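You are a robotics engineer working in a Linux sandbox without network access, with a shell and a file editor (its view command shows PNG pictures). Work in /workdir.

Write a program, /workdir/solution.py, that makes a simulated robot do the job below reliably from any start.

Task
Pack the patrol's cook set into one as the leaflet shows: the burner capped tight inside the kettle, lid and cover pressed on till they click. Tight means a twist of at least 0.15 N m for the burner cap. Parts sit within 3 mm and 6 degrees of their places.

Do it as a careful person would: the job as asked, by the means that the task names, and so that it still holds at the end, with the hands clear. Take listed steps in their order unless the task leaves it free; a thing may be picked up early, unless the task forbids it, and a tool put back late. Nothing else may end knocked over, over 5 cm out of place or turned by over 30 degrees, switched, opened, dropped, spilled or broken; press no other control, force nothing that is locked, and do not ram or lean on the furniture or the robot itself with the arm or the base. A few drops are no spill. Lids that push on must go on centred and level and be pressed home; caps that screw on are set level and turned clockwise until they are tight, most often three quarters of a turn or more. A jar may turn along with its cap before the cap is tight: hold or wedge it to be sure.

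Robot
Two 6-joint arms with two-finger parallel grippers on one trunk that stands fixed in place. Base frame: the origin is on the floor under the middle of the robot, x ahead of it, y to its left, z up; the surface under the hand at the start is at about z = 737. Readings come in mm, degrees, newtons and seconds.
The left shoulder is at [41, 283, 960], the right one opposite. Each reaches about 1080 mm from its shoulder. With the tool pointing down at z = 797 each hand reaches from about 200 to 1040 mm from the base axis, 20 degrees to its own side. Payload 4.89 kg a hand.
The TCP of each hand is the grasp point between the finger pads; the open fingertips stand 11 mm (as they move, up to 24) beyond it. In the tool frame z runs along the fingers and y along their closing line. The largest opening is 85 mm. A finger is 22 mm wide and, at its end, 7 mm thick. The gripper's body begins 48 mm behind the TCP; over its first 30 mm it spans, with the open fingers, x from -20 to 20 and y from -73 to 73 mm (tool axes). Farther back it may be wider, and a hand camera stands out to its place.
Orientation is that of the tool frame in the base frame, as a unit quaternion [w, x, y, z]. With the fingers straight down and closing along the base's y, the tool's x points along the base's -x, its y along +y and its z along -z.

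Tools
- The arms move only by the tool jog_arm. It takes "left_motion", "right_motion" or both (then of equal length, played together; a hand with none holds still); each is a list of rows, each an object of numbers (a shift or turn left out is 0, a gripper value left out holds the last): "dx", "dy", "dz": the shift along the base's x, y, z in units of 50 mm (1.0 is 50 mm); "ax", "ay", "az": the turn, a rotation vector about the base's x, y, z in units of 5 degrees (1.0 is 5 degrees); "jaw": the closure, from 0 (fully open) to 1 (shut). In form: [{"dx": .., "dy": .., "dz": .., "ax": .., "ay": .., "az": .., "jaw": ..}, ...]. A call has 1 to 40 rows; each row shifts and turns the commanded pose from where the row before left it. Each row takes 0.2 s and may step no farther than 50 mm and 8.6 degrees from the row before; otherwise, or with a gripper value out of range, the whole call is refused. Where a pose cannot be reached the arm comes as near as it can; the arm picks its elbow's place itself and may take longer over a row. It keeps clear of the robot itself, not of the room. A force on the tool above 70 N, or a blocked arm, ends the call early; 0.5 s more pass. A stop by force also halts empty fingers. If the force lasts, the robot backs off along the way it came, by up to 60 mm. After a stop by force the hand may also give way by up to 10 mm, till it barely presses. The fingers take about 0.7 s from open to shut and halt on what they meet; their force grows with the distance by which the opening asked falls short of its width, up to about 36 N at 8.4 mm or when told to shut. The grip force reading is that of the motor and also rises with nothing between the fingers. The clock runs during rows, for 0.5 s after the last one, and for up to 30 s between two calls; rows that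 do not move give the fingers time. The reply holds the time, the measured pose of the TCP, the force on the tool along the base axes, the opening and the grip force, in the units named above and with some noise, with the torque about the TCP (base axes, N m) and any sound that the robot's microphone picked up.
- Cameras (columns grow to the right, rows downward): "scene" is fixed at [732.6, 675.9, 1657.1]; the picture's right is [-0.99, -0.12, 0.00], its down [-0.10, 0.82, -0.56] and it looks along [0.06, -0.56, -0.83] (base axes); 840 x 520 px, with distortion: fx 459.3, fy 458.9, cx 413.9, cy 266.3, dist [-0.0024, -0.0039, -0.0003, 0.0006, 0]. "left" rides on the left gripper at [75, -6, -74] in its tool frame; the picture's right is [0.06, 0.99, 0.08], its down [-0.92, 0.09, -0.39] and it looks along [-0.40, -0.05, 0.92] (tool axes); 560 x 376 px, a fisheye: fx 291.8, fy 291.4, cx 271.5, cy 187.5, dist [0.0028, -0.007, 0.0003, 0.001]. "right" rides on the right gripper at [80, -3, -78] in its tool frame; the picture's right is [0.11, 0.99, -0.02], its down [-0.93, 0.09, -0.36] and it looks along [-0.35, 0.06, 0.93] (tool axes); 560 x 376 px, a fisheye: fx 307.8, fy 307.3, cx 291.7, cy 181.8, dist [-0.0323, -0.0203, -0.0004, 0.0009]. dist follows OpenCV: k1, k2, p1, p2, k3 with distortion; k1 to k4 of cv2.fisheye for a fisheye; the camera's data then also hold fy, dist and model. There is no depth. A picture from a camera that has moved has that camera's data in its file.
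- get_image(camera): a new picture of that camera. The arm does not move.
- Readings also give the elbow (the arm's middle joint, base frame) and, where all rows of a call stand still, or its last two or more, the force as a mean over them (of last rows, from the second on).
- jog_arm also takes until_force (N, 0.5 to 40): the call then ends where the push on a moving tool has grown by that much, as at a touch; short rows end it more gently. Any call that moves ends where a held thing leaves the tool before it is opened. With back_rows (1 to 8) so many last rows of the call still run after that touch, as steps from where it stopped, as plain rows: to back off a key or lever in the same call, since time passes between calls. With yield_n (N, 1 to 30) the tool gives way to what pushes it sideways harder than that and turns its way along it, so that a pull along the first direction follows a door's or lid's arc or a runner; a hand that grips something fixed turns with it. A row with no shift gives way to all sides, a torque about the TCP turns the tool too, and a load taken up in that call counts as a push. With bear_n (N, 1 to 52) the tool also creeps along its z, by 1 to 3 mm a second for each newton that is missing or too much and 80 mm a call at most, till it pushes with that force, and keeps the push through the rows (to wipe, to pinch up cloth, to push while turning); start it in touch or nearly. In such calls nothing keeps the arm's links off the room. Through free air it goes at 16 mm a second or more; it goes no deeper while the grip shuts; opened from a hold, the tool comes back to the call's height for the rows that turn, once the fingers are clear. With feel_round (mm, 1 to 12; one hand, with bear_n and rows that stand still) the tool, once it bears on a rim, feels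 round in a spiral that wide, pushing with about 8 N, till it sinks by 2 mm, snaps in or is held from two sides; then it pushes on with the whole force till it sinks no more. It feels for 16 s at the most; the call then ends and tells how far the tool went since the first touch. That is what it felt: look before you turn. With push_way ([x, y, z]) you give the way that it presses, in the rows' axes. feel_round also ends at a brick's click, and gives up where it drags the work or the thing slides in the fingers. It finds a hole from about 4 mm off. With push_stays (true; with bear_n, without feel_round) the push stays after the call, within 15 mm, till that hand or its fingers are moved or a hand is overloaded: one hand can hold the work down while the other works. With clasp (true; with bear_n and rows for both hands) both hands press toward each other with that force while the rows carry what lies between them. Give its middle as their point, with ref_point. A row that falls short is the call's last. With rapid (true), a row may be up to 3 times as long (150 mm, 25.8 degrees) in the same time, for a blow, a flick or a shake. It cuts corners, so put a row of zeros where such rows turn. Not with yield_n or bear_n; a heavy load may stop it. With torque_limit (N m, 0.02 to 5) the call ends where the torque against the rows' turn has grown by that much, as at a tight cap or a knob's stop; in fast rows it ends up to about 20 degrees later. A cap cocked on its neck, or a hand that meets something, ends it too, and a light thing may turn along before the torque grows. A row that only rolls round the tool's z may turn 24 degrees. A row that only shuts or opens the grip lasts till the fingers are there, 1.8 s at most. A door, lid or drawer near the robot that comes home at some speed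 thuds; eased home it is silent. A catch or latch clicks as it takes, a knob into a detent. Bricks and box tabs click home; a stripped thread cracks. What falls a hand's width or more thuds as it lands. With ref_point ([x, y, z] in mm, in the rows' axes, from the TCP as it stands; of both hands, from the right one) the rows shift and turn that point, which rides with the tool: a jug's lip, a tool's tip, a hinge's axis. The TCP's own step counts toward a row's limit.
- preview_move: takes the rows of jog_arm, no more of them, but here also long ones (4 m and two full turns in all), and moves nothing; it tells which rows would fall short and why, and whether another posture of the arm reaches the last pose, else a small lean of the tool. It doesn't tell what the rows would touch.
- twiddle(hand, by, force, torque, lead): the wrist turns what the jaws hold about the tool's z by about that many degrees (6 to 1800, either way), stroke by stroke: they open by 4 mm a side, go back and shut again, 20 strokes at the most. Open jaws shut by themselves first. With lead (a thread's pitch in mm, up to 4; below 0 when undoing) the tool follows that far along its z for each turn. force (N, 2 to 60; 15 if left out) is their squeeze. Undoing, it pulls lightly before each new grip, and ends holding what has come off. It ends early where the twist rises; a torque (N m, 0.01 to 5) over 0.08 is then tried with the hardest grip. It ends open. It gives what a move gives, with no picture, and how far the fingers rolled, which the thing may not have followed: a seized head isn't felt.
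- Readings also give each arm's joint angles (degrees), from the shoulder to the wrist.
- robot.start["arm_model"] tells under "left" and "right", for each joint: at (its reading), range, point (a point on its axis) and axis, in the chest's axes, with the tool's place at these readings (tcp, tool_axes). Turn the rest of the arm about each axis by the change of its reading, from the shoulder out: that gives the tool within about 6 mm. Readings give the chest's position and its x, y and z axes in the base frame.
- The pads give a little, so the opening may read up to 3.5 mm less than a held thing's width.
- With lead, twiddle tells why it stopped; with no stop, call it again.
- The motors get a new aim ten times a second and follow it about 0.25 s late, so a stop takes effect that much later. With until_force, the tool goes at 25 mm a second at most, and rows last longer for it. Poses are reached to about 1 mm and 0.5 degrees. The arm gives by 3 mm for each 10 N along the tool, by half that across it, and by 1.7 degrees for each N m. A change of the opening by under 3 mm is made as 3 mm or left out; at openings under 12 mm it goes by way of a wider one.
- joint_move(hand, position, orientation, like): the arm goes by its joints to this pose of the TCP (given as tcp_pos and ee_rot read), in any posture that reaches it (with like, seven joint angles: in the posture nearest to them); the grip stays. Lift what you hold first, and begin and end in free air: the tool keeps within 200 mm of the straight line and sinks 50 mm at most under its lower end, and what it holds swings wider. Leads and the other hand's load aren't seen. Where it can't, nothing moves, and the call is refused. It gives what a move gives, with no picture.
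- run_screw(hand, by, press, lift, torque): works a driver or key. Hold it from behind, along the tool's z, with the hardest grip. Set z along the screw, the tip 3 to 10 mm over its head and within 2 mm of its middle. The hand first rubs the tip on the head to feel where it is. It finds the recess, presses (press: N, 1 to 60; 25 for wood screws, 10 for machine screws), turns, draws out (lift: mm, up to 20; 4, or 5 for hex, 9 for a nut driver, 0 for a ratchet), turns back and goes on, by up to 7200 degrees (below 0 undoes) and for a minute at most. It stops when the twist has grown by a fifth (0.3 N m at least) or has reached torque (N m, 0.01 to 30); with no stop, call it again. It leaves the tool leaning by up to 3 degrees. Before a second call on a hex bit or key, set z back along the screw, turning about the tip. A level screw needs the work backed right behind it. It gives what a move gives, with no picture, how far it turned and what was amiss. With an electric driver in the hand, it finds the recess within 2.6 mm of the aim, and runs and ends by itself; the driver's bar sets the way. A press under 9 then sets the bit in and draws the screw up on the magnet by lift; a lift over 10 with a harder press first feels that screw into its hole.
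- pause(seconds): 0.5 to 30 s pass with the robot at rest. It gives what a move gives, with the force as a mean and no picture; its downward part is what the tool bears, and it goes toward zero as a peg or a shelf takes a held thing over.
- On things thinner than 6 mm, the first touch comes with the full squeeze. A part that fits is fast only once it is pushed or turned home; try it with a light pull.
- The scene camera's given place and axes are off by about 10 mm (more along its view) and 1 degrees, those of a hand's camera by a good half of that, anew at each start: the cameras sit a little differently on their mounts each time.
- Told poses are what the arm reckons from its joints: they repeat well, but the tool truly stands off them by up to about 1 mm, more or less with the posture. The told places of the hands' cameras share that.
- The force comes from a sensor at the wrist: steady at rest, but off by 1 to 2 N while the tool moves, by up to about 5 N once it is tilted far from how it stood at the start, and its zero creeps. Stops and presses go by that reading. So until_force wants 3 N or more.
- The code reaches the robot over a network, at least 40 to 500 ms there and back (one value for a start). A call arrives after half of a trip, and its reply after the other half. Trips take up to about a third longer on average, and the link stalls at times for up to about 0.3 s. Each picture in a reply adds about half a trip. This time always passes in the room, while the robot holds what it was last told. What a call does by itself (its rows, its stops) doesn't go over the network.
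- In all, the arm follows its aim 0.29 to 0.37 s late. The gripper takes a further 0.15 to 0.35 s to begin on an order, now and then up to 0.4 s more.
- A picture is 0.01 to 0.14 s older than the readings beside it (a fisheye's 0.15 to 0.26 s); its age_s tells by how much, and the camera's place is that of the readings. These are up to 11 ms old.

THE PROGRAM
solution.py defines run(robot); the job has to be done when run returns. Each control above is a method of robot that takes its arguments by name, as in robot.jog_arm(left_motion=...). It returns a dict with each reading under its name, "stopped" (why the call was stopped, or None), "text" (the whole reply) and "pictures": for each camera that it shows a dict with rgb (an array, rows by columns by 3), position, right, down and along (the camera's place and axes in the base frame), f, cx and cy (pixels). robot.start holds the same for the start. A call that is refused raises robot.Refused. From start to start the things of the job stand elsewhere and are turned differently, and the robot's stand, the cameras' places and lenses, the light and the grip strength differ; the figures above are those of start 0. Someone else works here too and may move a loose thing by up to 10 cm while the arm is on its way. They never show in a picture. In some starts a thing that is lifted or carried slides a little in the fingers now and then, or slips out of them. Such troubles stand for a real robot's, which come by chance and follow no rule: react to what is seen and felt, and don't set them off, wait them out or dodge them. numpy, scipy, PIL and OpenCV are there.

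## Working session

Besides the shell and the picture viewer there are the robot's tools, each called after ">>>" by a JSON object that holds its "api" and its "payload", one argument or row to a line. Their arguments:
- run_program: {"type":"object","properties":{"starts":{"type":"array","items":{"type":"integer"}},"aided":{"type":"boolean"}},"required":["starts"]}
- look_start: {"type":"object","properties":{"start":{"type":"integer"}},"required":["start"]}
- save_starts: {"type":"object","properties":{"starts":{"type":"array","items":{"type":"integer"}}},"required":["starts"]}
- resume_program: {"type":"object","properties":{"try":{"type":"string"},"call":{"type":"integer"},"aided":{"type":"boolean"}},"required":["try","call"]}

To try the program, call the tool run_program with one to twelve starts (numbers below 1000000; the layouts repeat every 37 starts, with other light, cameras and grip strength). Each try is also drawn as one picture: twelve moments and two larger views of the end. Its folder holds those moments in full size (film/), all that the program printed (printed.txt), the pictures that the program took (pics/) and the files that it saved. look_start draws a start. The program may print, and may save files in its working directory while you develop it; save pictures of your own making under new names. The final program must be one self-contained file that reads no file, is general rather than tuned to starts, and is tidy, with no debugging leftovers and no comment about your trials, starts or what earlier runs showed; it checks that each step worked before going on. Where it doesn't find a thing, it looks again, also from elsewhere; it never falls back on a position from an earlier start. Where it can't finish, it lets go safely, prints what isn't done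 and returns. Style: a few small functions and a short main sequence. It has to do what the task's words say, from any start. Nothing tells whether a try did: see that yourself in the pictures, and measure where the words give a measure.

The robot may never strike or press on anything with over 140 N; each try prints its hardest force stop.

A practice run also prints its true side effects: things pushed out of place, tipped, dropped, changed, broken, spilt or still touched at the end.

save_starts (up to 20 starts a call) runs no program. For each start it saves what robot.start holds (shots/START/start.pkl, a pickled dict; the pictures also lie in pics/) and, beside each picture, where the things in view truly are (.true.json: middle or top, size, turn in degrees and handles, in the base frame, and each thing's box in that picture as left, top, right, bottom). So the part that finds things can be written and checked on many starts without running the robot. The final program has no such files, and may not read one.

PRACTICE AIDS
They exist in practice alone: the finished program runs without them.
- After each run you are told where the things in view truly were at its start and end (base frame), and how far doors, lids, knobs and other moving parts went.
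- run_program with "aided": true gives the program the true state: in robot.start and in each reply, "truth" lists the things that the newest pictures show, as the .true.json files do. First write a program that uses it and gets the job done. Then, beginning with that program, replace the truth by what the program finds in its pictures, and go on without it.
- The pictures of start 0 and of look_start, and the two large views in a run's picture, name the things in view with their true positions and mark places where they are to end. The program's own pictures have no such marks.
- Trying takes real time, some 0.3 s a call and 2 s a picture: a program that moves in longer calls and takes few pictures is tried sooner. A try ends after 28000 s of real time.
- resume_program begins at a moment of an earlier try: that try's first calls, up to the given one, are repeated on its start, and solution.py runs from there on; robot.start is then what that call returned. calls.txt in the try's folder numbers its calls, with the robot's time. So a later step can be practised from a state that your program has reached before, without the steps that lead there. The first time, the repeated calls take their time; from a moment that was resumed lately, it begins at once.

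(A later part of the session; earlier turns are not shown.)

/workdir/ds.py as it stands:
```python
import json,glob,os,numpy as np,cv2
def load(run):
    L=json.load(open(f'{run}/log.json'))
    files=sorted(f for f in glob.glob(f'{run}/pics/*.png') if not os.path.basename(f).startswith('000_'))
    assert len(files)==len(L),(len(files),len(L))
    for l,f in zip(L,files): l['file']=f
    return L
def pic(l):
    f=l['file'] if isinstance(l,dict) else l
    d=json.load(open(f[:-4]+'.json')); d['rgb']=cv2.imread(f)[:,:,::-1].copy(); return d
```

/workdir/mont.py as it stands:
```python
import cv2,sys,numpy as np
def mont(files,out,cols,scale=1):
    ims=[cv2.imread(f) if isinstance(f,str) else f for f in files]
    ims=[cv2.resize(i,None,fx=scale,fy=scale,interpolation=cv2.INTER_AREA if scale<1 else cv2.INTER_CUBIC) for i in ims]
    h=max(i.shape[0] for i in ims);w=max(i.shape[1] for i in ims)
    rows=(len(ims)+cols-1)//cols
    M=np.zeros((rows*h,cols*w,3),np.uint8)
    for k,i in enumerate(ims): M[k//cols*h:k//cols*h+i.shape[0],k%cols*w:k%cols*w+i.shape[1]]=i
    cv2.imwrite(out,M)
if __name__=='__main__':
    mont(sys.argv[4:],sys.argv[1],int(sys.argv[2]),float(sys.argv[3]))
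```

>>> {"api": "run_program", "payload": {
  "starts": [166,167,168,169,170,171,172,173,174,175,176,177]
}}

```text
start 166: the program ran to its end; ended at 1582 s after 655 calls; force stops 0; side effects: none; picture: runs/035_start166/film.png
truly, at the start (base frame, mm): cooker stand middle [883.0, -63.0, 761.0], turned -180.0 degrees; large billy middle [850.0, -357.0, 763.0], turned -90.0 degrees; medium billy middle [610.0, -476.0, 765.0], turned -89.0 degrees; small billy middle [686.0, -252.0, 767.0], turned -122.0 degrees; camp kettle middle [724.0, 141.0, 767.0], turned 154.0 degrees; spirit burner middle [721.0, 318.0, 750.0], turned -22.0 degrees; flame ring middle [727.0, -57.0, 746.0], turned -17.0 degrees; simmer ring middle [701.0, -123.0, 744.0], turned -27.0 degrees; burner cap middle [844.0, 368.0, 747.0], turned 4.0 degrees; camp kettle lid middle [998.0, 368.0, 748.0], turned 71.0 degrees; cooker cover middle [967.0, 155.0, 774.0], turned -86.0 degrees
truly, at the end (base frame, mm): cooker stand middle [797.0, -8.0, 761.0], turned -176.0 degrees; large billy middle [797.0, -8.0, 767.0], turned -63.0 degrees; cooker cover middle [797.0, -8.0, 815.0], turned -99.0 degrees
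flame ring: it has moved; trying again
flame ring: the flame ring was not where it had been; trying again

start 167: the program ran to its end; ended at 680 s after 343 calls; force stops 0; side effects: none; picture: runs/035_start167/film.png
truly, at the start (base frame, mm): cooker stand middle [734.0, 3.0, 763.0], turned -79.0 degrees; large billy middle [814.0, -194.0, 765.0], turned -104.0 degrees; medium billy middle [764.0, -451.0, 767.0], turned 137.0 degrees; small billy middle [616.0, -281.0, 769.0], turned 75.0 degrees; camp kettle middle [599.0, 221.0, 769.0], turned 98.0 degrees; spirit burner middle [566.0, 15.0, 751.0], turned 94.0 degrees; flame ring middle [515.0, 377.0, 747.0], turned 92.0 degrees; simmer ring middle [586.0, 435.0, 745.0], turned -78.0 degrees; burner cap middle [576.0, 336.0, 748.0], turned -84.0 degrees; camp kettle lid middle [712.0, 411.0, 750.0], turned 19.0 degrees; cooker cover middle [792.0, 209.0, 776.0], turned -89.0 degrees
truly, at the end (base frame, mm): 
burner: stopped in row 7 (left hand): the held thing left the tool; the commanded pose is now the measured one; trying again
burner: the burner was not where it had been; trying again
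burner: the fingers did not close on it; trying again
burner: it has moved; trying again
burner: it has moved; trying again
burner: it has moved; trying again
burner: it has moved; trying again
burner: it has moved; trying again
burner: it has moved; trying again
burner: it has moved; trying again
Stopped: the burner would not go to its place. Not packed: burner, flame ring, cap, simmer ring, lid, cover.

start 168: the program ran to its end; ended at 1266 s after 570 calls; force stops 0; side effects: none; picture: runs/035_start168/film.png
truly, at the start (base frame, mm): cooker stand middle [939.0, 26.0, 767.0], turned 117.0 degrees; large billy middle [879.0, -417.0, 769.0], turned 104.0 degrees; medium billy middle [675.0, 182.0, 771.0], turned 145.0 degrees; small billy middle [914.0, -169.0, 773.0], turned 103.0 degrees; camp kettle middle [749.0, -241.0, 773.0], turned 64.0 degrees; spirit burner middle [824.0, 97.0, 756.0], turned -25.0 degrees; flame ring middle [658.0, 355.0, 752.0], turned 174.0 degrees; simmer ring middle [684.0, -68.0, 751.0], turned -86.0 degrees; burner cap middle [620.0, 453.0, 754.0], turned 160.0 degrees; camp kettle lid middle [907.0, 474.0, 755.0], turned -172.0 degrees; cooker cover middle [899.0, 239.0, 780.0], turned -106.0 degrees
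truly, at the end (base frame, mm): cooker stand middle [803.0, -18.0, 767.0], turned 110.0 degrees; large billy middle [803.0, -19.0, 773.0], turned 133.0 degrees; cooker cover middle [803.0, -18.0, 820.0], turned -124.0 degrees
stand: it has moved; trying again
stand: the stand was not where it had been; trying again

start 169: the program ran to its end; ended at 1065 s after 532 calls; force stops 0; side effects: none; picture: runs/035_start169/film.png
truly, at the start (base frame, mm): cooker stand middle [794.0, -138.0, 771.0], turned -102.0 degrees; large billy middle [823.0, -363.0, 773.0], turned -91.0 degrees; medium billy middle [667.0, 60.0, 775.0], turned -6.0 degrees; small billy middle [578.0, -499.0, 777.0], turned -98.0 degrees; camp kettle middle [639.0, -334.0, 777.0], turned -18.0 degrees; spirit burner middle [713.0, 185.0, 760.0], turned -114.0 degrees; flame ring middle [581.0, -40.0, 756.0], turned -123.0 degrees; simmer ring middle [611.0, -130.0, 754.0], turned -41.0 degrees; burner cap middle [802.0, 377.0, 757.0], turned -96.0 degrees; camp kettle lid middle [934.0, 290.0, 758.0], turned -178.0 degrees; cooker cover middle [840.0, 95.0, 784.0], turned -90.0 degrees
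truly, at the end (base frame, mm): cooker stand middle [752.0, -94.0, 771.0], turned -99.0 degrees; large billy middle [752.0, -94.0, 776.0], turned -70.0 degrees; cooker cover middle [752.0, -94.0, 825.0], turned -105.0 degrees

start 170: the program ran to its end; ended at 1053 s after 497 calls; force stops 0; side effects: none; picture: runs/035_start170/film.png
truly, at the start (base frame, mm): cooker stand middle [823.0, 118.0, 769.0], turned 12.0 degrees; large billy middle [926.0, -139.0, 771.0], turned -69.0 degrees; medium billy middle [777.0, -297.0, 773.0], turned 124.0 degrees; small billy middle [717.0, -121.0, 775.0], turned 77.0 degrees; camp kettle middle [783.0, 349.0, 775.0], turned 165.0 degrees; spirit burner middle [550.0, 345.0, 757.0], turned 23.0 degrees; flame ring middle [499.0, 442.0, 754.0], turned 35.0 degrees; simmer ring middle [624.0, 376.0, 752.0], turned -68.0 degrees; burner cap middle [658.0, 63.0, 755.0], turned 166.0 degrees; camp kettle lid middle [686.0, 535.0, 756.0], turned -23.0 degrees; cooker cover middle [619.0, 218.0, 782.0], turned 104.0 degrees
truly, at the end (base frame, mm): cooker stand middle [794.0, 33.0, 769.0], turned 5.0 degrees; large billy middle [794.0, 32.0, 775.0], turned -56.0 degrees; cooker cover middle [794.0, 33.0, 825.0], turned 98.0 degrees
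stand: the cover was not where it had been; trying again

start 171: the program ran to its end; ended at 1073 s after 522 calls; force stops 0; side effects: none; picture: runs/035_start171/film.png
truly, at the start (base frame, mm): cooker stand middle [785.0, -247.0, 770.0], turned -95.0 degrees; large billy middle [666.0, -31.0, 772.0], turned 168.0 degrees; medium billy middle [578.0, -551.0, 774.0], turned -104.0 degrees; small billy middle [626.0, -392.0, 776.0], turned -108.0 degrees; camp kettle middle [806.0, -466.0, 776.0], turned 55.0 degrees; spirit burner middle [637.0, -249.0, 758.0], turned 20.0 degrees; flame ring middle [734.0, 77.0, 754.0], turned 77.0 degrees; simmer ring middle [575.0, -201.0, 752.0], turned -172.0 degrees; burner cap middle [708.0, 167.0, 756.0], turned 138.0 degrees; camp kettle lid middle [924.0, 124.0, 757.0], turned 3.0 degrees; cooker cover middle [852.0, -18.0, 784.0], turned -87.0 degrees
truly, at the end (base frame, mm): cooker stand middle [661.0, -80.0, 770.0], turned -80.0 degrees; large billy middle [660.0, -80.0, 776.0], turned 166.0 degrees; medium billy middle [661.0, -79.0, 782.0], turned -59.0 degrees; small billy middle [660.0, -80.0, 788.0], turned -80.0 degrees; camp kettle middle [661.0, -80.0, 792.0], turned 85.0 degrees; camp kettle lid middle [661.0, -80.0, 828.0], turned -17.0 degrees; cooker cover middle [661.0, -80.0, 827.0], turned -87.0 degrees

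start 172: the program ran to its end; ended at 1193 s after 517 calls; force stops 0; side effects: none; picture: runs/035_start172/film.png
truly, at the start (base frame, mm): cooker stand middle [831.0, -174.0, 770.0], turned 78.0 degrees; large billy middle [703.0, -355.0, 772.0], turned -91.0 degrees; medium billy middle [863.0, -400.0, 774.0], turned 68.0 degrees; small billy middle [679.0, -9.0, 776.0], turned -105.0 degrees; camp kettle middle [643.0, -618.0, 776.0], turned 178.0 degrees; spirit burner middle [760.0, 291.0, 758.0], turned -86.0 degrees; flame ring middle [727.0, 172.0, 754.0], turned -51.0 degrees; simmer ring middle [638.0, -154.0, 752.0], turned 29.0 degrees; burner cap middle [741.0, 386.0, 755.0], turned 134.0 degrees; camp kettle lid middle [923.0, 283.0, 757.0], turned -33.0 degrees; cooker cover middle [852.0, 61.0, 783.0], turned -91.0 degrees
truly, at the end (base frame, mm): cooker stand middle [661.0, -170.0, 770.0], turned 80.0 degrees; large billy middle [662.0, -170.0, 775.0], turned -75.0 degrees; cooker cover middle [661.0, -170.0, 825.0], turned -110.0 degrees

start 173: the program ran to its end; ended at 1349 s after 584 calls; force stops 0; side effects: none; picture: runs/035_start173/film.png
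truly, at the start (base frame, mm): cooker stand middle [847.0, -17.0, 754.0], turned -97.0 degrees; large billy middle [889.0, -250.0, 755.0], turned -90.0 degrees; medium billy middle [708.0, -244.0, 757.0], turned -131.0 degrees; small billy middle [720.0, 156.0, 759.0], turned 19.0 degrees; camp kettle middle [747.0, -507.0, 759.0], turned 99.0 degrees; spirit burner middle [874.0, 441.0, 742.0], turned -117.0 degrees; flame ring middle [790.0, 251.0, 739.0], turned 35.0 degrees; simmer ring middle [701.0, 265.0, 737.0], turned -58.0 degrees; burner cap middle [669.0, -57.0, 740.0], turned 81.0 degrees; camp kettle lid middle [978.0, 364.0, 741.0], turned -98.0 degrees; cooker cover middle [934.0, 194.0, 766.0], turned -76.0 degrees
truly, at the end (base frame, mm): cooker stand middle [794.0, -4.0, 754.0], turned -95.0 degrees; large billy middle [794.0, -5.0, 759.0], turned -73.0 degrees; cooker cover middle [794.0, -4.0, 807.0], turned -91.0 degrees
kettle: stopped in row 15 (right hand): the held thing left the tool; the commanded pose is now the measured one; trying again
kettle: the kettle was not where it had been; trying again

start 174: the program ran to its end; ended at 1198 s after 529 calls; force stops 0; side effects: none; picture: runs/035_start174/film.png
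truly, at the start (base frame, mm): cooker stand middle [901.0, -235.0, 762.0], turned -81.0 degrees; large billy middle [740.0, -51.0, 764.0], turned -101.0 degrees; medium billy middle [868.0, -473.0, 766.0], turned -87.0 degrees; small billy middle [1001.0, -42.0, 767.0], turned 67.0 degrees; camp kettle middle [717.0, -435.0, 767.0], turned 31.0 degrees; spirit burner middle [764.0, -322.0, 750.0], turned 170.0 degrees; flame ring middle [761.0, 176.0, 746.0], turned 1.0 degrees; simmer ring middle [856.0, 116.0, 744.0], turned 109.0 degrees; burner cap middle [745.0, -244.0, 747.0], turned 174.0 degrees; camp kettle lid middle [949.0, 222.0, 749.0], turned 140.0 degrees; cooker cover middle [678.0, -682.0, 775.0], turned -95.0 degrees
truly, at the end (base frame, mm): cooker stand middle [757.0, -13.0, 762.0], turned -63.0 degrees; large billy middle [758.0, -13.0, 767.0], turned -99.0 degrees; medium billy middle [757.0, -13.0, 773.0], turned -55.0 degrees; small billy middle [758.0, -13.0, 779.0], turned 73.0 degrees; camp kettle middle [756.0, -13.0, 783.0], turned 62.0 degrees; camp kettle lid middle [756.0, -13.0, 819.0], turned 121.0 degrees; cooker cover middle [757.0, -13.0, 818.0], turned -39.0 degrees

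start 175: the program ran to its end; ended at 1253 s after 570 calls; force stops 0; side effects: none; picture: runs/035_start175/film.png
truly, at the start (base frame, mm): cooker stand middle [807.0, -33.0, 767.0], turned -76.0 degrees; large billy middle [850.0, 177.0, 769.0], turned 173.0 degrees; medium billy middle [885.0, -283.0, 771.0], turned -168.0 degrees; small billy middle [669.0, -433.0, 773.0], turned 173.0 degrees; camp kettle middle [677.0, -221.0, 773.0], turned -2.0 degrees; spirit burner middle [661.0, 447.0, 756.0], turned -143.0 degrees; flame ring middle [679.0, -62.0, 752.0], turned -132.0 degrees; simmer ring middle [607.0, -76.0, 750.0], turned -110.0 degrees; burner cap middle [675.0, 342.0, 753.0], turned 79.0 degrees; camp kettle lid middle [958.0, 348.0, 754.0], turned 180.0 degrees; cooker cover middle [670.0, 188.0, 780.0], turned -94.0 degrees
truly, at the end (base frame, mm): cooker stand middle [796.0, -4.0, 767.0], turned -78.0 degrees; large billy middle [796.0, -3.0, 773.0], turned 159.0 degrees; cooker cover middle [796.0, -4.0, 822.0], turned -106.0 degrees
burner: it has moved; trying again
burner: the burner was not where it had been; trying again
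burner: stopped in row 13 (left hand): the held thing left the tool; the commanded pose is now the measured one; trying again
burner: the burner was not where it had been; trying again

start 176: the program ran to its end; ended at 915 s after 435 calls; force stops 0; side effects: none; picture: runs/035_start176/film.png
truly, at the start (base frame, mm): cooker stand middle [784.0, 28.0, 761.0], turned -84.0 degrees; large billy middle [974.0, -241.0, 763.0], turned 96.0 degrees; medium billy middle [690.0, 223.0, 765.0], turned 104.0 degrees; small billy middle [762.0, -190.0, 767.0], turned -14.0 degrees; camp kettle middle [873.0, 278.0, 767.0], turned -159.0 degrees; spirit burner middle [706.0, 381.0, 750.0], turned 5.0 degrees; flame ring middle [645.0, -27.0, 746.0], turned -105.0 degrees; simmer ring middle [743.0, 476.0, 744.0], turned 116.0 degrees; burner cap middle [638.0, 96.0, 747.0], turned 146.0 degrees; camp kettle lid middle [918.0, 484.0, 748.0], turned 128.0 degrees; cooker cover middle [766.0, -421.0, 775.0], turned -107.0 degrees
truly, at the end (base frame, mm): cooker stand middle [784.0, 28.0, 761.0], turned -84.0 degrees; large billy middle [784.0, 27.0, 767.0], turned 116.0 degrees; medium billy middle [784.0, 27.0, 773.0], turned 90.0 degrees; small billy middle [784.0, 30.0, 779.0], turned 0.0 degrees; camp kettle middle [784.0, 28.0, 782.0], turned -179.0 degrees; camp kettle lid middle [784.0, 28.0, 818.0], turned 95.0 degrees; cooker cover middle [784.0, 28.0, 817.0], turned -73.0 degrees

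start 177: the program ran to its end; ended at 1278 s after 622 calls; force stops 0; side effects: none; picture: runs/035_start177/film.png
truly, at the start (base frame, mm): cooker stand middle [888.0, 60.0, 760.0], turned 163.0 degrees; large billy middle [712.0, -350.0, 762.0], turned -72.0 degrees; medium billy middle [915.0, -349.0, 764.0], turned 75.0 degrees; small billy middle [848.0, -109.0, 766.0], turned -82.0 degrees; camp kettle middle [683.0, 237.0, 766.0], turned -72.0 degrees; spirit burner middle [650.0, 347.0, 748.0], turned -179.0 degrees; flame ring middle [723.0, 384.0, 744.0], turned 119.0 degrees; simmer ring middle [638.0, 590.0, 742.0], turned 139.0 degrees; burner cap middle [713.0, 65.0, 746.0], turned -107.0 degrees; camp kettle lid middle [925.0, 534.0, 747.0], turned 6.0 degrees; cooker cover middle [898.0, 325.0, 774.0], turned -103.0 degrees
truly, at the end (base frame, mm): cooker stand middle [735.0, 39.0, 760.0], turned 159.0 degrees; large billy middle [735.0, 38.0, 766.0], turned -36.0 degrees; cooker cover middle [735.0, 39.0, 817.0], turned -125.0 degrees
stand: the large billy was not where it had been; trying again
medium billy: stopped in row 12 (right hand): the held thing left the tool; the commanded pose is now the measured one; trying again
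medium billy: the medium billy was not where it had been; trying again
```

View /workdir/runs/035_start167/film.png

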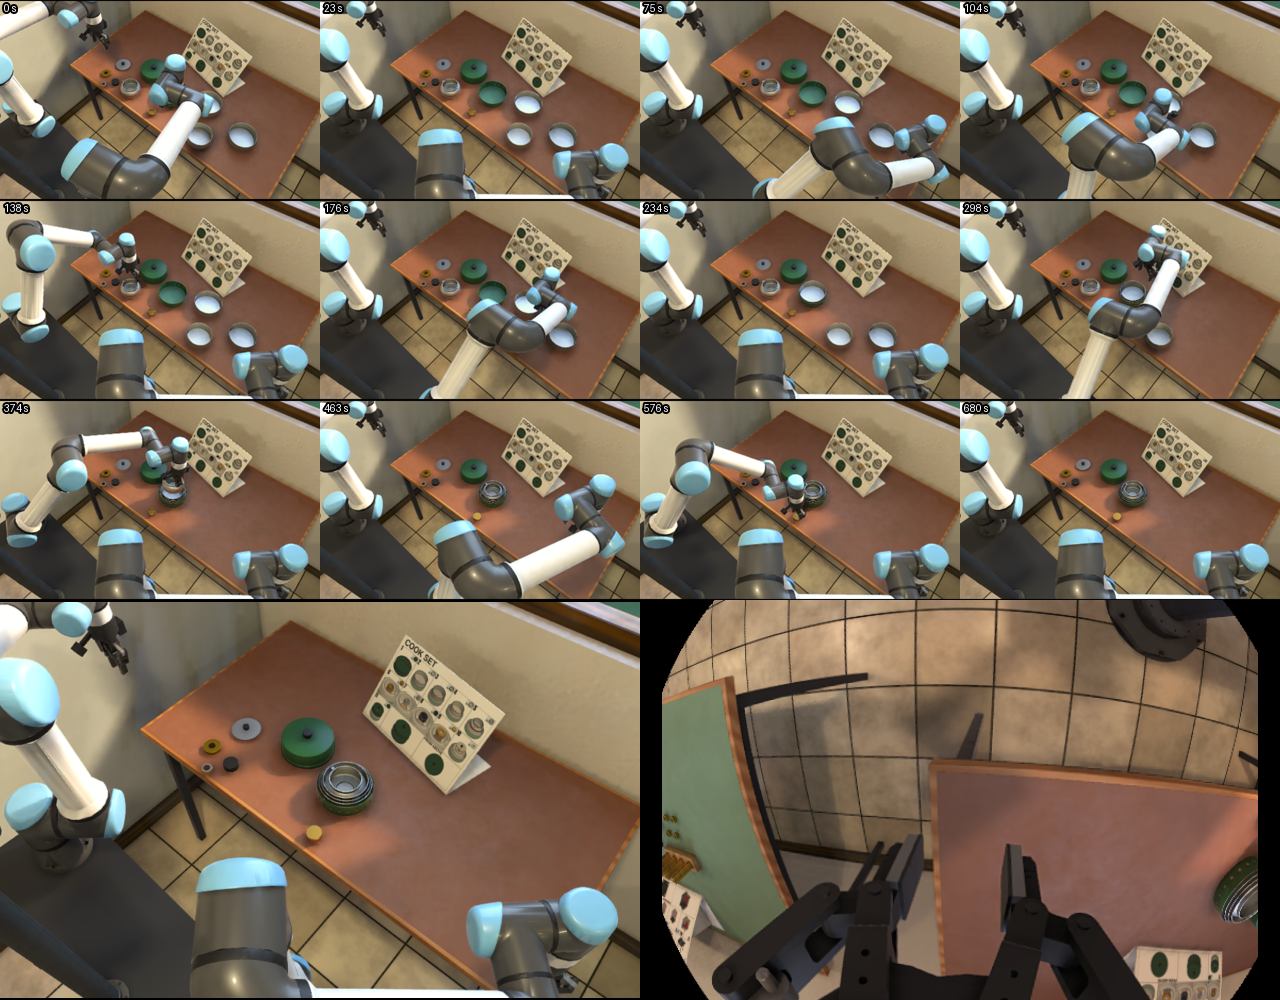

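```bash
cd /workdir && ls runs/035_start167 runs/035_start167/pics | tail -90 | tr '\n' ' '; sed -n 215,345p runs/035_start167/calls.txt | cut -c1-200; cat audit.py
```

```text
237_left.json 237_left.png 239_left.json 239_left.png 241_left.json 241_left.png 243_left.json 243_left.png 246_left.json 246_left.png 248_left.json 248_left.png 250_left.json 250_left.png 253_right.json 253_right.png 255_right.json 255_right.png 257_right.json 257_right.png 259_right.json 259_right.png 262_right.json 262_right.png 264_right.json 264_right.png 271_left.json 271_left.png 273_left.json 273_left.png 275_left.json 275_left.png 282_left.json 282_left.png 290_left.json 290_left.png 292_left.json 292_left.png 294_left.json 294_left.png 299_left.json 299_left.png 305_left.json 305_left.png 307_left.json 307_left.png 309_left.json 309_left.png 311_left.json 311_left.png 316_left.json 316_left.png 318_left.json 318_left.png 320_left.json 320_left.png 328_left.json 328_left.png 333_left.json 333_left.png 335_left.json 335_left.png 337_left.json 337_left.png 339_left.json 339_left.png 345_left.json 345_left.png 347_left.json 347_left.png 349_left.json 349_left.png 356_left.json 356_left.png 361_left.json 361_left.png 363_left.json 363_left.png 366_left.json 366_left.png 368_left.json 368_left.png 373_left.json 373_left.png 375_left.json 375_left.png 377_left.json 377_left.png 379_left.json 379_left.png 215 447.6 s jog_arm
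216 451.7 s jog_arm
217 451.8 s get_image
218 454.2 s jog_arm
219 454.2 s get_image
220 456.8 s jog_arm
221 456.9 s get_image
222 460.0 s jog_arm
223 460.1 s get_image
224 462.9 s jog_arm
225 462.9 s get_image
226 465.5 s jog_arm
227 465.6 s get_image
228 480.0 s jog_arm
229 482.3 s jog_arm
230 484.6 s jog_arm
231 487.2 s jog_arm
232 492.1 s jog_arm
233 492.2 s get_image
234 495.2 s jog_arm
235 495.3 s get_image
236 497.8 s jog_arm
237 497.9 s get_image
238 501.5 s jog_arm
239 502.8 s jog_arm
240 504.1 s jog_arm
241 505.4 s jog_arm
242 506.7 s jog_arm
243 508.0 s jog_arm
244 508.1 s get_image
245 510.0 s jog_arm
246 512.3 s jog_arm
247 514.4 s jog_arm
248 516.7 s jog_arm
249 518.6 s jog_arm
250 522.2 s jog_arm
251 522.3 s get_image
252 525.3 s jog_arm
253 525.4 s get_image
254 527.9 s jog_arm
255 528.0 s get_image
256 532.6 s jog_arm
257 533.9 s jog_arm
258 535.2 s jog_arm
259 536.5 s jog_arm
260 536.6 s get_image
261 538.5 s jog_arm
262 540.8 s jog_arm
263 543.1 s jog_arm
264 546.1 s jog_arm
265 546.2 s get_image
266 549.1 s jog_arm
267 549.2 s get_image
268 551.8 s jog_arm
269 551.9 s get_image
270 556.5 s jog_arm
271 556.5 s get_image
272 558.5 s jog_arm
273 560.8 s jog_arm
274 562.7 s jog_arm
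275 567.0 s jog_arm
276 567.1 s get_image
277 570.1 s jog_arm
278 570.2 s get_image
279 572.8 s jog_arm
280 572.9 s get_image
281 575.6 s jog_arm
282 577.0 s jog_arm
283 578.2 s jog_arm
284 579.5 s jog_arm
285 580.9 s jog_arm
286 582.1 s jog_arm
287 582.2 s get_image
288 584.2 s jog_arm
289 586.5 s jog_arm
290 588.4 s jog_arm
291 591.5 s jog_arm
292 591.6 s get_image
293 594.6 s jog_arm
294 594.6 s get_image
295 597.2 s jog_arm
296 597.3 s get_image
297 600.1 s jog_arm
298 600.2 s get_image
299 602.1 s jog_arm
300 604.4 s jog_arm
301 606.3 s jog_arm
302 609.3 s jog_arm
303 609.4 s get_image
304 612.3 s jog_arm
305 612.4 s get_image
306 615.0 s jog_arm
307 615.1 s get_image
308 619.0 s jog_arm
309 620.3 s jog_arm
310 621.6 s jog_arm
311 622.9 s jog_arm
312 624.2 s jog_arm
313 625.5 s jog_arm
314 625.6 s get_image
315 627.6 s jog_arm
316 629.9 s jog_arm
317 631.8 s jog_arm
318 634.7 s jog_arm
319 634.8 s get_image
320 637.8 s jog_arm
321 637.9 s get_image
322 640.5 s jog_arm
323 640.5 s get_image
324 644.3 s jog_arm
325 644.4 s get_image
326 646.4 s jog_arm
327 648.6 s jog_arm
328 650.8 s jog_arm
329 654.7 s jog_arm
330 654.8 s get_image
331 657.8 s jog_arm
332 657.8 s get_image
333 660.4 s jog_arm
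334 660.5 s get_image
335 663.5 s jog_arm
336 663.5 s get_image
337 665.5 s jog_arm
338 667.8 s jog_arm
339 669.7 s jog_arm
340 671.4 s jog_arm
341 673.7 s jog_arm
342 675.4 s jog_arm
343 680.3 s jog_arm
"""Measures a finished try from its saved pictures alone."""
import sys,glob,os,json,pickle,numpy as np,cv2,main as m
from dataclasses import replace
from ds import pic
from mont import mont
def audit(d):
    F=sorted((f for f in glob.glob(d+'/pics/*.png') if not os.path.basename(f).startswith('000_')),key=lambda f:int(os.path.basename(f).split('_')[0]))
    class Rb: start=pickle.load(open('shots/0/start.pkl','rb'))
    b=m.Bench(Rb); V=lambda f: m.View(pic(f),b.arms['right' in os.path.basename(f)].camera_error)
    views=[V(f) for f in F[:12]]; P=b.parts; parts=list(P.values())
    dis=[P[n] for n in('stand','cover','lid','simmer ring','flame ring')]
    miss=b.find(views,dis,slack=4); b.calibrate(views,[p for p in dis if p not in miss],10,(8,8,6,6,4,4,3,2,2)); b.find(views,parts)
    b.calibrate(views+[V(f) for f in F[12:22]],parts,10,(10,8,6,4,3,2,2,1.5,1.5,1,1))
    pos=[np.array(json.load(open(f[:-4]+'.json'))['position']) for f in F]; end=pos[-1]
    near=[f for f,p in zip(F,pos) if m.apart(p,end)<15][::-1]
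    def loc(v,n,at,span=8):
        p=P[n]; p.foot=np.r_[at[:2],b.z+p.seat-(1.8 if n=='cover' else 3 if n=='cap' else 0)]
        if n=='stand': return m.locate(v.filtered(p.tint),replace(p,rings=[(*max(p.rings)[:2],-1)],tint=m.ANY),span)
        return m.locate(v,replace(p,rings=p.rims),span)
    out=[];ims=[]; it=iter(near)
    for top,ref,names in (('cover',None,[]),('lid','stand',['large billy','small billy','lid']),('simmer ring','kettle',['simmer ring']),('cap','kettle',['cap']),('flame ring','kettle',['flame ring'])):
        for f in it:
            v=V(f); at,s=loc(v,top,v.position)
            if s>.3 and (top!='cap' or loc(v,'simmer ring',at)[1]<.25): break
        else: out.append(f'NO {top}'); break
        c=v.project(np.r_[at,b.z+60][None])[0]; ims.append(cv2.resize(cv2.getRectSubPix(cv2.imread(f),(330,330),tuple(map(float,c))),(190,190),interpolation=cv2.INTER_AREA))
        if ref:
            o=loc(v,ref,at)[0]; Q={n:loc(v,n,o,4.5)[0]-o for n in names}
            out+=[f'{n.split()[0]} {np.hypot(*q):.1f}' for n,q in Q.items()]
            if top=='lid':
                A=np.array([[0,0],*Q.values()]); out.append('|'); lid=Q['lid']
            elif top!='flame ring': out.append(f'(abs {np.hypot(*(Q[top]+lid)):.1f})')
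    ims+=[np.zeros((190,190,3),np.uint8)]*(5-len(ims)); im=np.hstack(ims[::-1]); cv2.putText(im,d.split('start')[1],(3,15),0,.55,(0,0,255),2)
    print(d[5:],f"scale {P['stand'].radius/82.8:.3f} cover-stand z should be {55*P['stand'].radius/82.8:.1f} |",*out,flush=True); return im
if __name__=='__main__':
    mont([audit(d) for d in sorted(sum((glob.glob(f'runs/{a}*') for a in sys.argv[1:]),[]))],'v/m.png',2)
```

```bash
cd /workdir && python3 audit.py 035
```

```text
035_start166 scale 0.979 cover-stand z should be 53.9 | large 1.1 small 0.7 lid 0.5 | simmer 0.5 (abs 0.2) cap 0.8 (abs 1.1) flame 0.7
035_start167 scale 1.009 cover-stand z should be 55.5 | NO cover
035_start168 scale 0.963 cover-stand z should be 53.0 | large 0.9 small 0.6 lid 0.4 | simmer 0.1 (abs 0.5) cap 0.4 (abs 0.4) flame 0.8
035_start169 scale 0.977 cover-stand z should be 53.7 | large 0.4 small 0.4 lid 1.2 | simmer 0.9 (abs 2.1) cap 0.5 (abs 1.5) flame 1.0
035_start170 scale 1.000 cover-stand z should be 55.0 | large 0.0 small 0.6 lid 1.0 | simmer 1.1 (abs 2.0) cap 0.7 (abs 1.6) flame 2.0
035_start171 scale 1.026 cover-stand z should be 56.4 | large 0.3 small 0.8 lid 1.0 | simmer 0.8 (abs 1.6) cap 0.8 (abs 1.4) flame 0.3
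035_start172 scale 1.002 cover-stand z should be 55.1 | large 1.0 small 0.9 lid 0.5 | simmer 0.5 (abs 0.9) cap 0.9 (abs 1.1) flame 0.8
035_start173 scale 0.966 cover-stand z should be 53.1 | large 0.7 small 0.5 lid 0.3 | simmer 0.5 (abs 0.3) cap 1.2 (abs 0.9) flame 0.5
035_start174 scale 1.007 cover-stand z should be 55.4 | large 0.7 small 0.9 lid 1.3 | simmer 0.3 (abs 1.3) cap 0.9 (abs 1.6) flame 1.1
035_start175 scale 0.984 cover-stand z should be 54.1 | large 1.0 small 1.8 lid 0.4 | simmer 0.3 (abs 0.6) cap 0.6 (abs 0.2) flame 0.3
035_start176 scale 0.999 cover-stand z should be 55.0 | large 0.7 small 1.8 lid 0.4 | simmer 0.3 (abs 0.4) cap 0.8 (abs 0.6) flame 0.3
035_start177 scale 1.026 cover-stand z should be 56.4 | large 1.0 small 0.6 lid 0.8 | simmer 0.4 (abs 0.5) cap 0.8 (abs 0.2) flame 0.1
```

```bash
cd /workdir && ls runs/035_start167/pics/*.png | wc -l && ls runs/035_start167/pics/*.png | sed -n 48,80p | tr '\n' ' '; cat mont.py; cat dev.py; sed -n 195,216p runs/035_start167/calls.txt
```

```text
110
runs/035_start167/pics/174_right.png runs/035_start167/pics/176_right.png runs/035_start167/pics/186_right.png runs/035_start167/pics/188_right.png runs/035_start167/pics/192_left.png runs/035_start167/pics/194_left.png runs/035_start167/pics/196_left.png runs/035_start167/pics/198_left.png runs/035_start167/pics/201_left.png runs/035_start167/pics/204_left.png runs/035_start167/pics/209_left.png runs/035_start167/pics/211_left.png runs/035_start167/pics/214_left.png runs/035_start167/pics/216_left.png runs/035_start167/pics/218_left.png runs/035_start167/pics/220_left.png runs/035_start167/pics/228_left.png runs/035_start167/pics/235_left.png runs/035_start167/pics/237_left.png runs/035_start167/pics/239_left.png runs/035_start167/pics/241_left.png runs/035_start167/pics/243_left.png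 runs/035_start167/pics/246_left.png runs/035_start167/pics/248_left.png runs/035_start167/pics/250_left.png runs/035_start167/pics/253_right.png runs/035_start167/pics/255_right.png runs/035_start167/pics/257_right.png runs/035_start167/pics/259_right.png runs/035_start167/pics/262_right.png runs/035_start167/pics/264_right.png runs/035_start167/pics/271_left.png runs/035_start167/pics/273_left.png import cv2,sys,numpy as np
def mont(files,out,cols,scale=1):
    ims=[cv2.imread(f) if isinstance(f,str) else f for f in files]
    ims=[cv2.resize(i,None,fx=scale,fy=scale,interpolation=cv2.INTER_AREA if scale<1 else cv2.INTER_CUBIC) for i in ims]
    h=max(i.shape[0] for i in ims);w=max(i.shape[1] for i in ims)
    rows=(len(ims)+cols-1)//cols
    M=np.zeros((rows*h,cols*w,3),np.uint8)
    for k,i in enumerate(ims): M[k//cols*h:k//cols*h+i.shape[0],k%cols*w:k%cols*w+i.shape[1]]=i
    cv2.imwrite(out,M)
if __name__=='__main__':
    mont(sys.argv[4:],sys.argv[1],int(sys.argv[2]),float(sys.argv[3]))
"""Development harness: runs a program file with logging."""
import importlib.util, json, time, traceback, functools, inspect, shutil
import numpy as np
np.set_printoptions(precision=2,suppress=True,linewidth=200)
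FULL={'cooker stand':'stand','camp kettle':'kettle','spirit burner':'burner','burner cap':'cap','camp kettle lid':'lid','cooker cover':'cover','cook set leaflet':'leaflet'}
def load(path):
    shutil.copy(path,'main_used.py')
    spec=importlib.util.spec_from_file_location('prog','main_used.py'); m=importlib.util.module_from_spec(spec)
    import sys; sys.modules['prog']=m; spec.loader.exec_module(m); return m
class Proxy:
    def __init__(s,robot):
        s.r=robot; s.start=robot.start; s.Refused=robot.Refused; s.n=0; s.t=robot.start.get('time',0); s.T={}; s.depth=0; s.pics=[]; s.moves=[]
        s.f=open('trace.txt','w',buffering=1); s.take(robot.start); s.last=robot.start; s.ctx=[]
    def take(s,g):
        seen={FULL.get(t['name'],t['name']):t for t in g.get('truth') or []}; s.T.update(seen); return seen
    def log(s,*a): print('  '*s.depth+' '.join(str(x) for x in a),file=s.f)
    def jog_arm(s,**k):
        s.n+=1; side='left' if 'left_motion' in k else 'right'; rows=k[side+'_motion']
        g=s.r.jog_arm(**k); s.t=g['time']; s.last=g
        s.moves.append(dict(call=s.n,side=side,rows=[[r.get(a,0) for a in('dx','dy','dz','ax','ay','az')] for r in rows],tcp=g[side+'_tcp_pos'],rot=g[side+'_ee_rot'],gap=g[side+'_finger_gap'],stopped=g['stopped']))
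        tot=np.sum([[r.get(a,0) for a in('dx','dy','dz','ax','ay','az')] for r in rows],0)*[50,50,50,5,5,5]
        jaw=[round(85*(1-r['jaw']),1) for r in rows if 'jaw' in r]
        s.log(f'#{s.n} {s.t:.1f}s',side[0].upper()+('R' if len([1 for a in k if 'motion' in a])>1 else ''),len(rows),tot.round(1).tolist(),jaw or '',{a:b for a,b in k.items() if 'motion' not in a} or '','->',g[side+'_tcp_pos'],'F',g[side+'_ft_force'],'Tz',g[side+'_torque'][2],'gap',g[side+'_finger_gap'],('STOP '+g['stopped'][:90]) if g['stopped'] else '',('HEARD '+str(g.get('heard'))) if g.get('heard') else '')
        return g
    def get_image(s,camera):
        s.n+=1; g=s.r.get_image(camera=camera); seen=s.take(g)
        s.pics.append(dict(call=s.n,side=camera,ctx=list(s.ctx),truth=dict(s.T),seen=list(seen),tcp=s.last.get(camera+'_tcp_pos'),rot=s.last.get(camera+'_ee_rot'),gap=s.last.get(camera+'_finger_gap'),cal=s.bench and dict(z=s.bench.z,scale=s.bench.parts['stand'].radius/82.8,err=s.bench.arms[camera=='right'].camera_error.tolist(),feet={n:p.foot.tolist() for n,p in s.bench.parts.items()})))
        s.log(f'#{s.n} picture {len(s.pics)}',camera); return g
    def __getattr__(s,name):
        f=getattr(s.r,name)
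        def call(**k):
            s.n+=1; g=f(**k); s.log(f'#{s.n}',name,k,g.get('stopped'),g.get('heard')); return g
        return call
def brief(x):
    n=type(x).__name__
    if n=='Part': return f'<{x.name} {np.round(x.foot,1).tolist()}>'
    if n=='Arm': return x.side
    if n in('Bench','View','function'): return ''
    if n=='Grasp': return 'Grasp('+','.join(brief(v) for v in x)+')'
    if isinstance(x,np.ndarray): return str(x.round(2).tolist()) if x.size<10 and x.dtype!=object else f'arr{x.shape}'
    if isinstance(x,(float,np.floating)): return f'{x:.2f}'
    if isinstance(x,(list,tuple)): return '['+','.join(filter(None,(v.name if type(v).__name__=='Part' else brief(v) for v in x)))+']'
    return str(x)
def trace(px,owner,name,after=None):
    if not hasattr(owner,name): return
    f=getattr(owner,name)
    @functools.wraps(f)
    def g(*a,**k):
        head=name+'('+', '.join(filter(None,[brief(x) for x in a]+[f'{p}={brief(v)}' for p,v in k.items()]))+')'
        px.log('>',head); px.depth+=1; px.ctx.append(head); t=time.process_time()
        try: r=f(*a,**k)
        except BaseException as e:
            px.depth-=1; px.ctx.pop(); px.log('<!',name,type(e).__name__,e); raise
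        px.depth-=1; px.ctx.pop(); px.log('<',name,brief(r) if r is not None else '',after(r,*a,**k) if after else '')
        return r
    setattr(owner,name,g)
def attach(robot,path='/workdir/main.py'):
    m=load(path); px=Proxy(robot); px.bench=None
    def err(part,xy):
        t=px.T.get(part.name); return '' if t is None else f'ERR {np.round(xy[:2]-np.array(t["centre"][:2]),1).tolist()} tilt {t["tilt"]} z {t["foot_top_z"]}'
    def state(r,b,*a,**k):
        px.bench=b
        return f'z {b.z:.1f} scale {b.parts["stand"].radius/82.8:.4f} cam {[x.camera_error.round(2).tolist() for x in b.arms]}'+''.join('\n'+'  '*(px.depth+2)+brief(p)+' '+err(p,p.foot) for p in b.parts.values())
    def stack(r,b,part,*a,**k):
        s0=px.T.get('stand')
        out='STACK '+' '.join(f'{p.name.split()[0]}{np.round(p.foot[:2]-b.stack[0].foot[:2],1).tolist()}' for p in b.stack[1:])
        if s0: out+='\n'+'  '*px.depth+'  TRUE  '+' '.join(f'{p.name.split()[0]}{(np.array(px.T[p.name]["centre"][:2])-s0["centre"][:2]).tolist()}' for p in b.stack[1:] if p.name in px.T)
        return out
    trace(px,m,'locate',lambda r,v,part,*a,**k: err(part,r[0]))
    for n in('calibrate','look_round'): trace(px,m.Bench,n,state)
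    for n in('find','touch_table','survey','confirm','close_view','check_way','park'): trace(px,m.Bench,n) if n!='park' else None
    trace(px,m.Bench,'outline_areas',lambda r,b,*a: np.savez('area.npz',*b.areas) or '')
    trace(px,m.Grasp,'seen_slide',lambda r,g,*a,**k: (lambda t: f'true {t["centre"]} tilt {t["tilt"]} z {t["foot_top_z"]}' if t else '')(px.T.get(g.part.name)))
    trace(px,m,'pack',stack); trace(px,m,'centre',stack)
    skip={'locate','pack','centre','row_between','run','unit','apart','grid_between','attitude','angles','outline','fingertip','ring_kernel','match','fit','cook_set','clearance','route'}
    for n,f in list(vars(m).items()):
        if inspect.isfunction(f) and f.__module__=='prog' and n not in skip: trace(px,m,n)
    for k,f in getattr(m,'FASTENERS',{}).items(): m.FASTENERS[k]=getattr(m,f.__name__)
    m.print=lambda *a: (px.log('PRINT',*a),print(f'{px.t:.0f}s #{px.n}',*a))
    return m,px
def run(robot,path='/workdir/main.py',body=None):
    m,px=attach(robot,path); t=time.process_time()
    try: (body or (lambda m,px: m.run(px)))(m,px)
    except BaseException:
        px.log(traceback.format_exc()); print(traceback.format_exc()[-900:])
    json.dump(px.pics,open('log.json','w')); json.dump(px.moves,open('moves.json','w'))
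    print(f'END calls {px.n} pictures {len(px.pics)} time {px.t:.0f} cpu {time.process_time()-t:.0f}')
def restore(m,px,run,call,packed):
    L=json.load(open(f'/workdir/runs/{run}/log.json')); L=[l for l in L if l['call']<=call and l['cal']]
    px.start=dict(px.start); px.start['pictures']={k:px.r.get_image(camera=k)['pictures'][k] for k in('left','right')}
    b=m.Bench(px); c=L[-1]['cal']; b.z=c['z']; b.areas=list(np.load(f'/workdir/runs/{run}/area.npz').values()); px.bench=b
    for n,p in b.parts.items(): p.resize(c['scale']); p.foot=np.array(c['feet'][n])
    for a in b.arms: a.camera_error[:]=[l for l in L if l['side']==a.side][-1]['cal']['err']
    b.working=b.arms[L[-1]['side']=='right']; b.stack=list(b.parts.values())[:packed]
    return b
def show(m,px,b,names):
    b.confirm(b.working,b.stack[0],*[b.parts[n] for n in names]); s=b.stack[0].foot[:2]; T=px.T
    print('seen',' '.join(f'{n[:2]}{(b.parts[n].foot[:2]-s).round(1)}' for n in names),'| true',' '.join(f"{p.name[:2]}{(np.array(T[p.name]['centre'][:2])-T['stand']['centre'][:2]).astype(int)}" for p in b.stack[1:] if p.name in T),"stand",s.round(1))
195 415.9 s jog_arm
196 417.4 s jog_arm
197 419.3 s jog_arm
198 421.6 s jog_arm
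199 425.1 s jog_arm
200 425.2 s get_image
201 428.0 s jog_arm
202 428.1 s get_image
203 431.2 s jog_arm
204 431.3 s get_image
205 433.7 s jog_arm
206 433.8 s get_image
207 436.3 s jog_arm
208 436.4 s get_image
209 439.5 s jog_arm
210 439.6 s get_image
211 442.4 s jog_arm
212 442.4 s get_image
213 445.0 s jog_arm
214 445.1 s get_image
215 447.6 s jog_arm
216 451.7 s jog_arm
```

View /workdir/v/m.png

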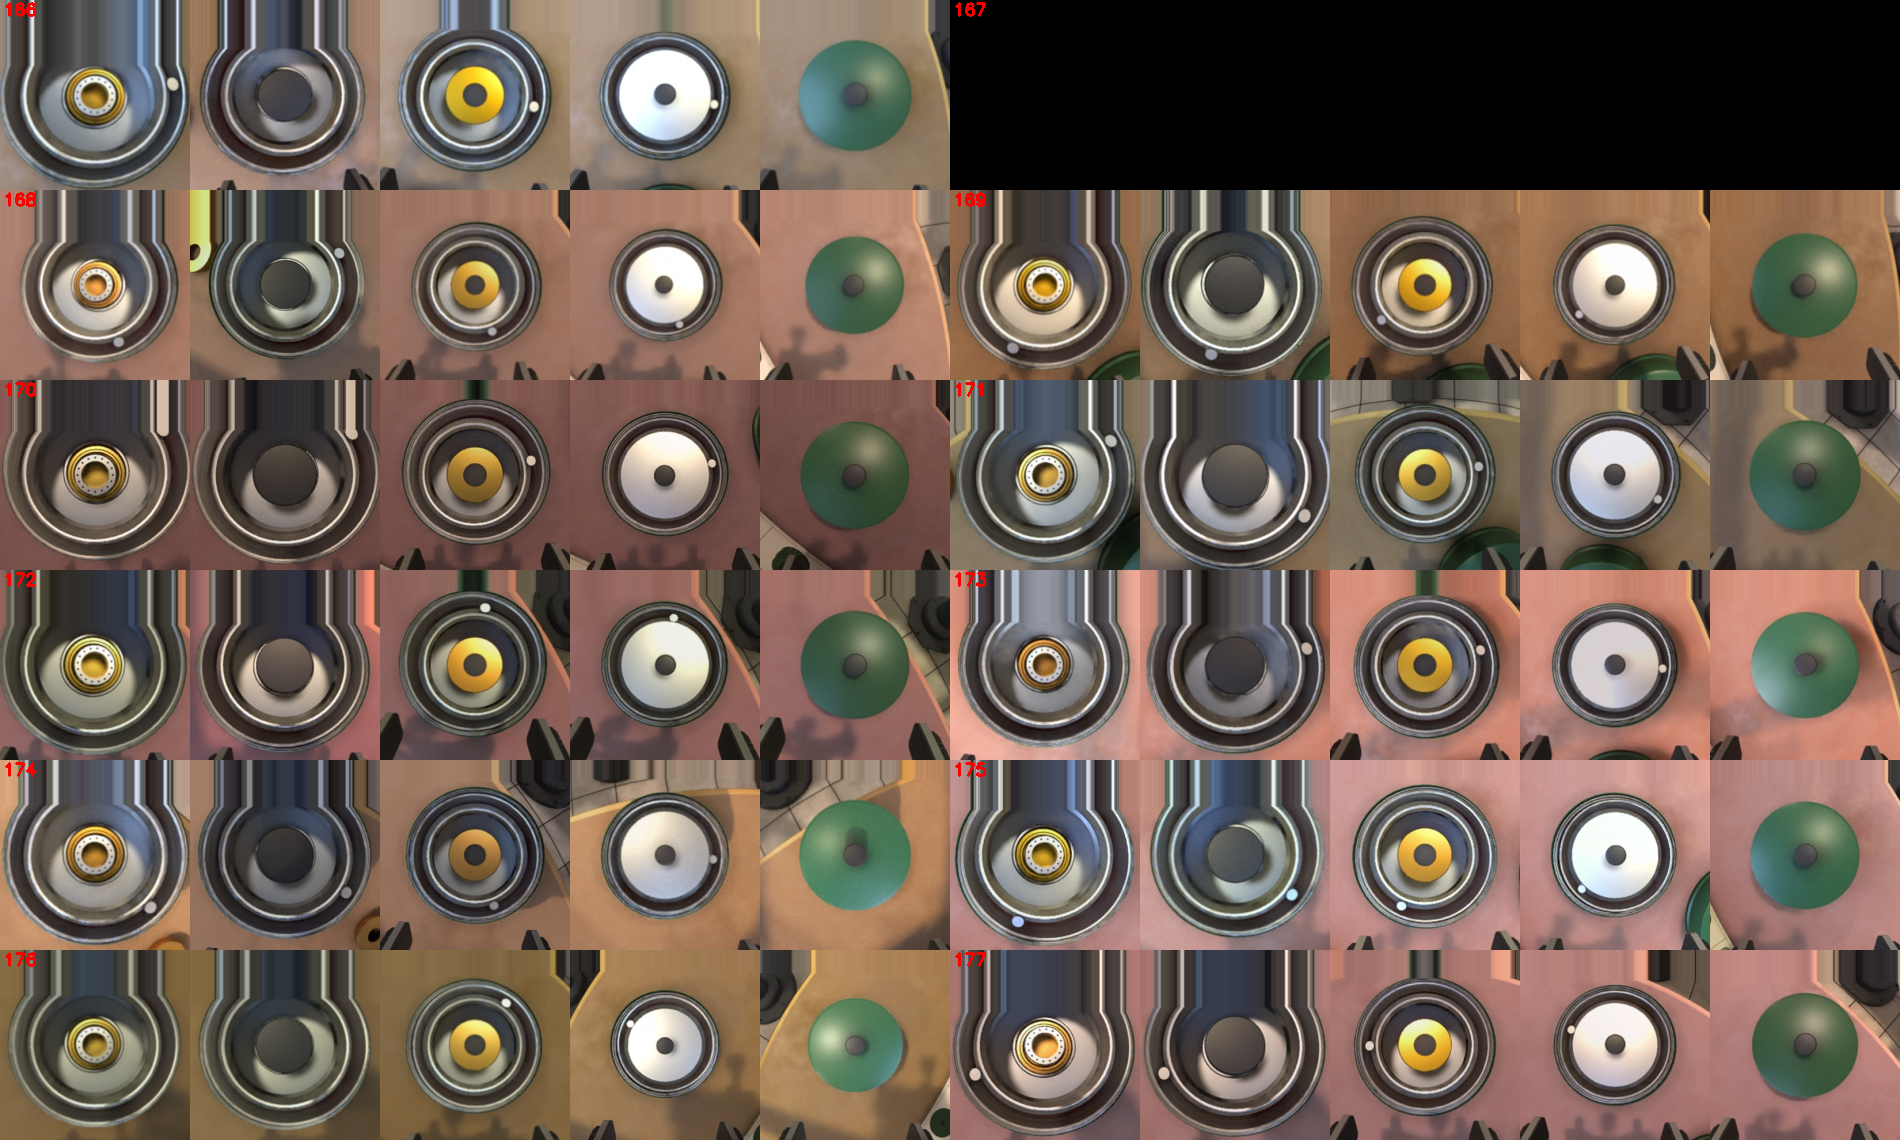

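```bash
cd /workdir && P=runs/035_start167/pics; python3 mont.py v/m.png 3 1 $P/218_left.png $P/220_left.png $P/228_left.png $P/235_left.png $P/237_left.png $P/275_left.png $P/282_left.png $P/294_left.png $P/299_left.png; sed -n 180,200p runs/035_start167/calls.txt; ls runs/035_start167/film | head -30
```

```text
180 394.5 s get_image
181 397.5 s jog_arm
182 397.6 s get_image
183 400.1 s jog_arm
184 400.2 s get_image
185 403.0 s jog_arm
186 403.1 s get_image
187 405.1 s jog_arm
188 406.4 s jog_arm
189 407.6 s jog_arm
190 408.9 s jog_arm
191 410.2 s jog_arm
192 411.6 s jog_arm
193 413.9 s jog_arm
194 413.9 s get_image
195 415.9 s jog_arm
196 417.4 s jog_arm
197 419.3 s jog_arm
198 421.6 s jog_arm
199 425.1 s jog_arm
200 425.2 s get_image
00_0s.png
01_23s.png
02_75s.png
03_104s.png
04_138s.png
05_176s.png
06_234s.png
07_298s.png
08_374s.png
09_463s.png
10_576s.png
11_680s.png
```

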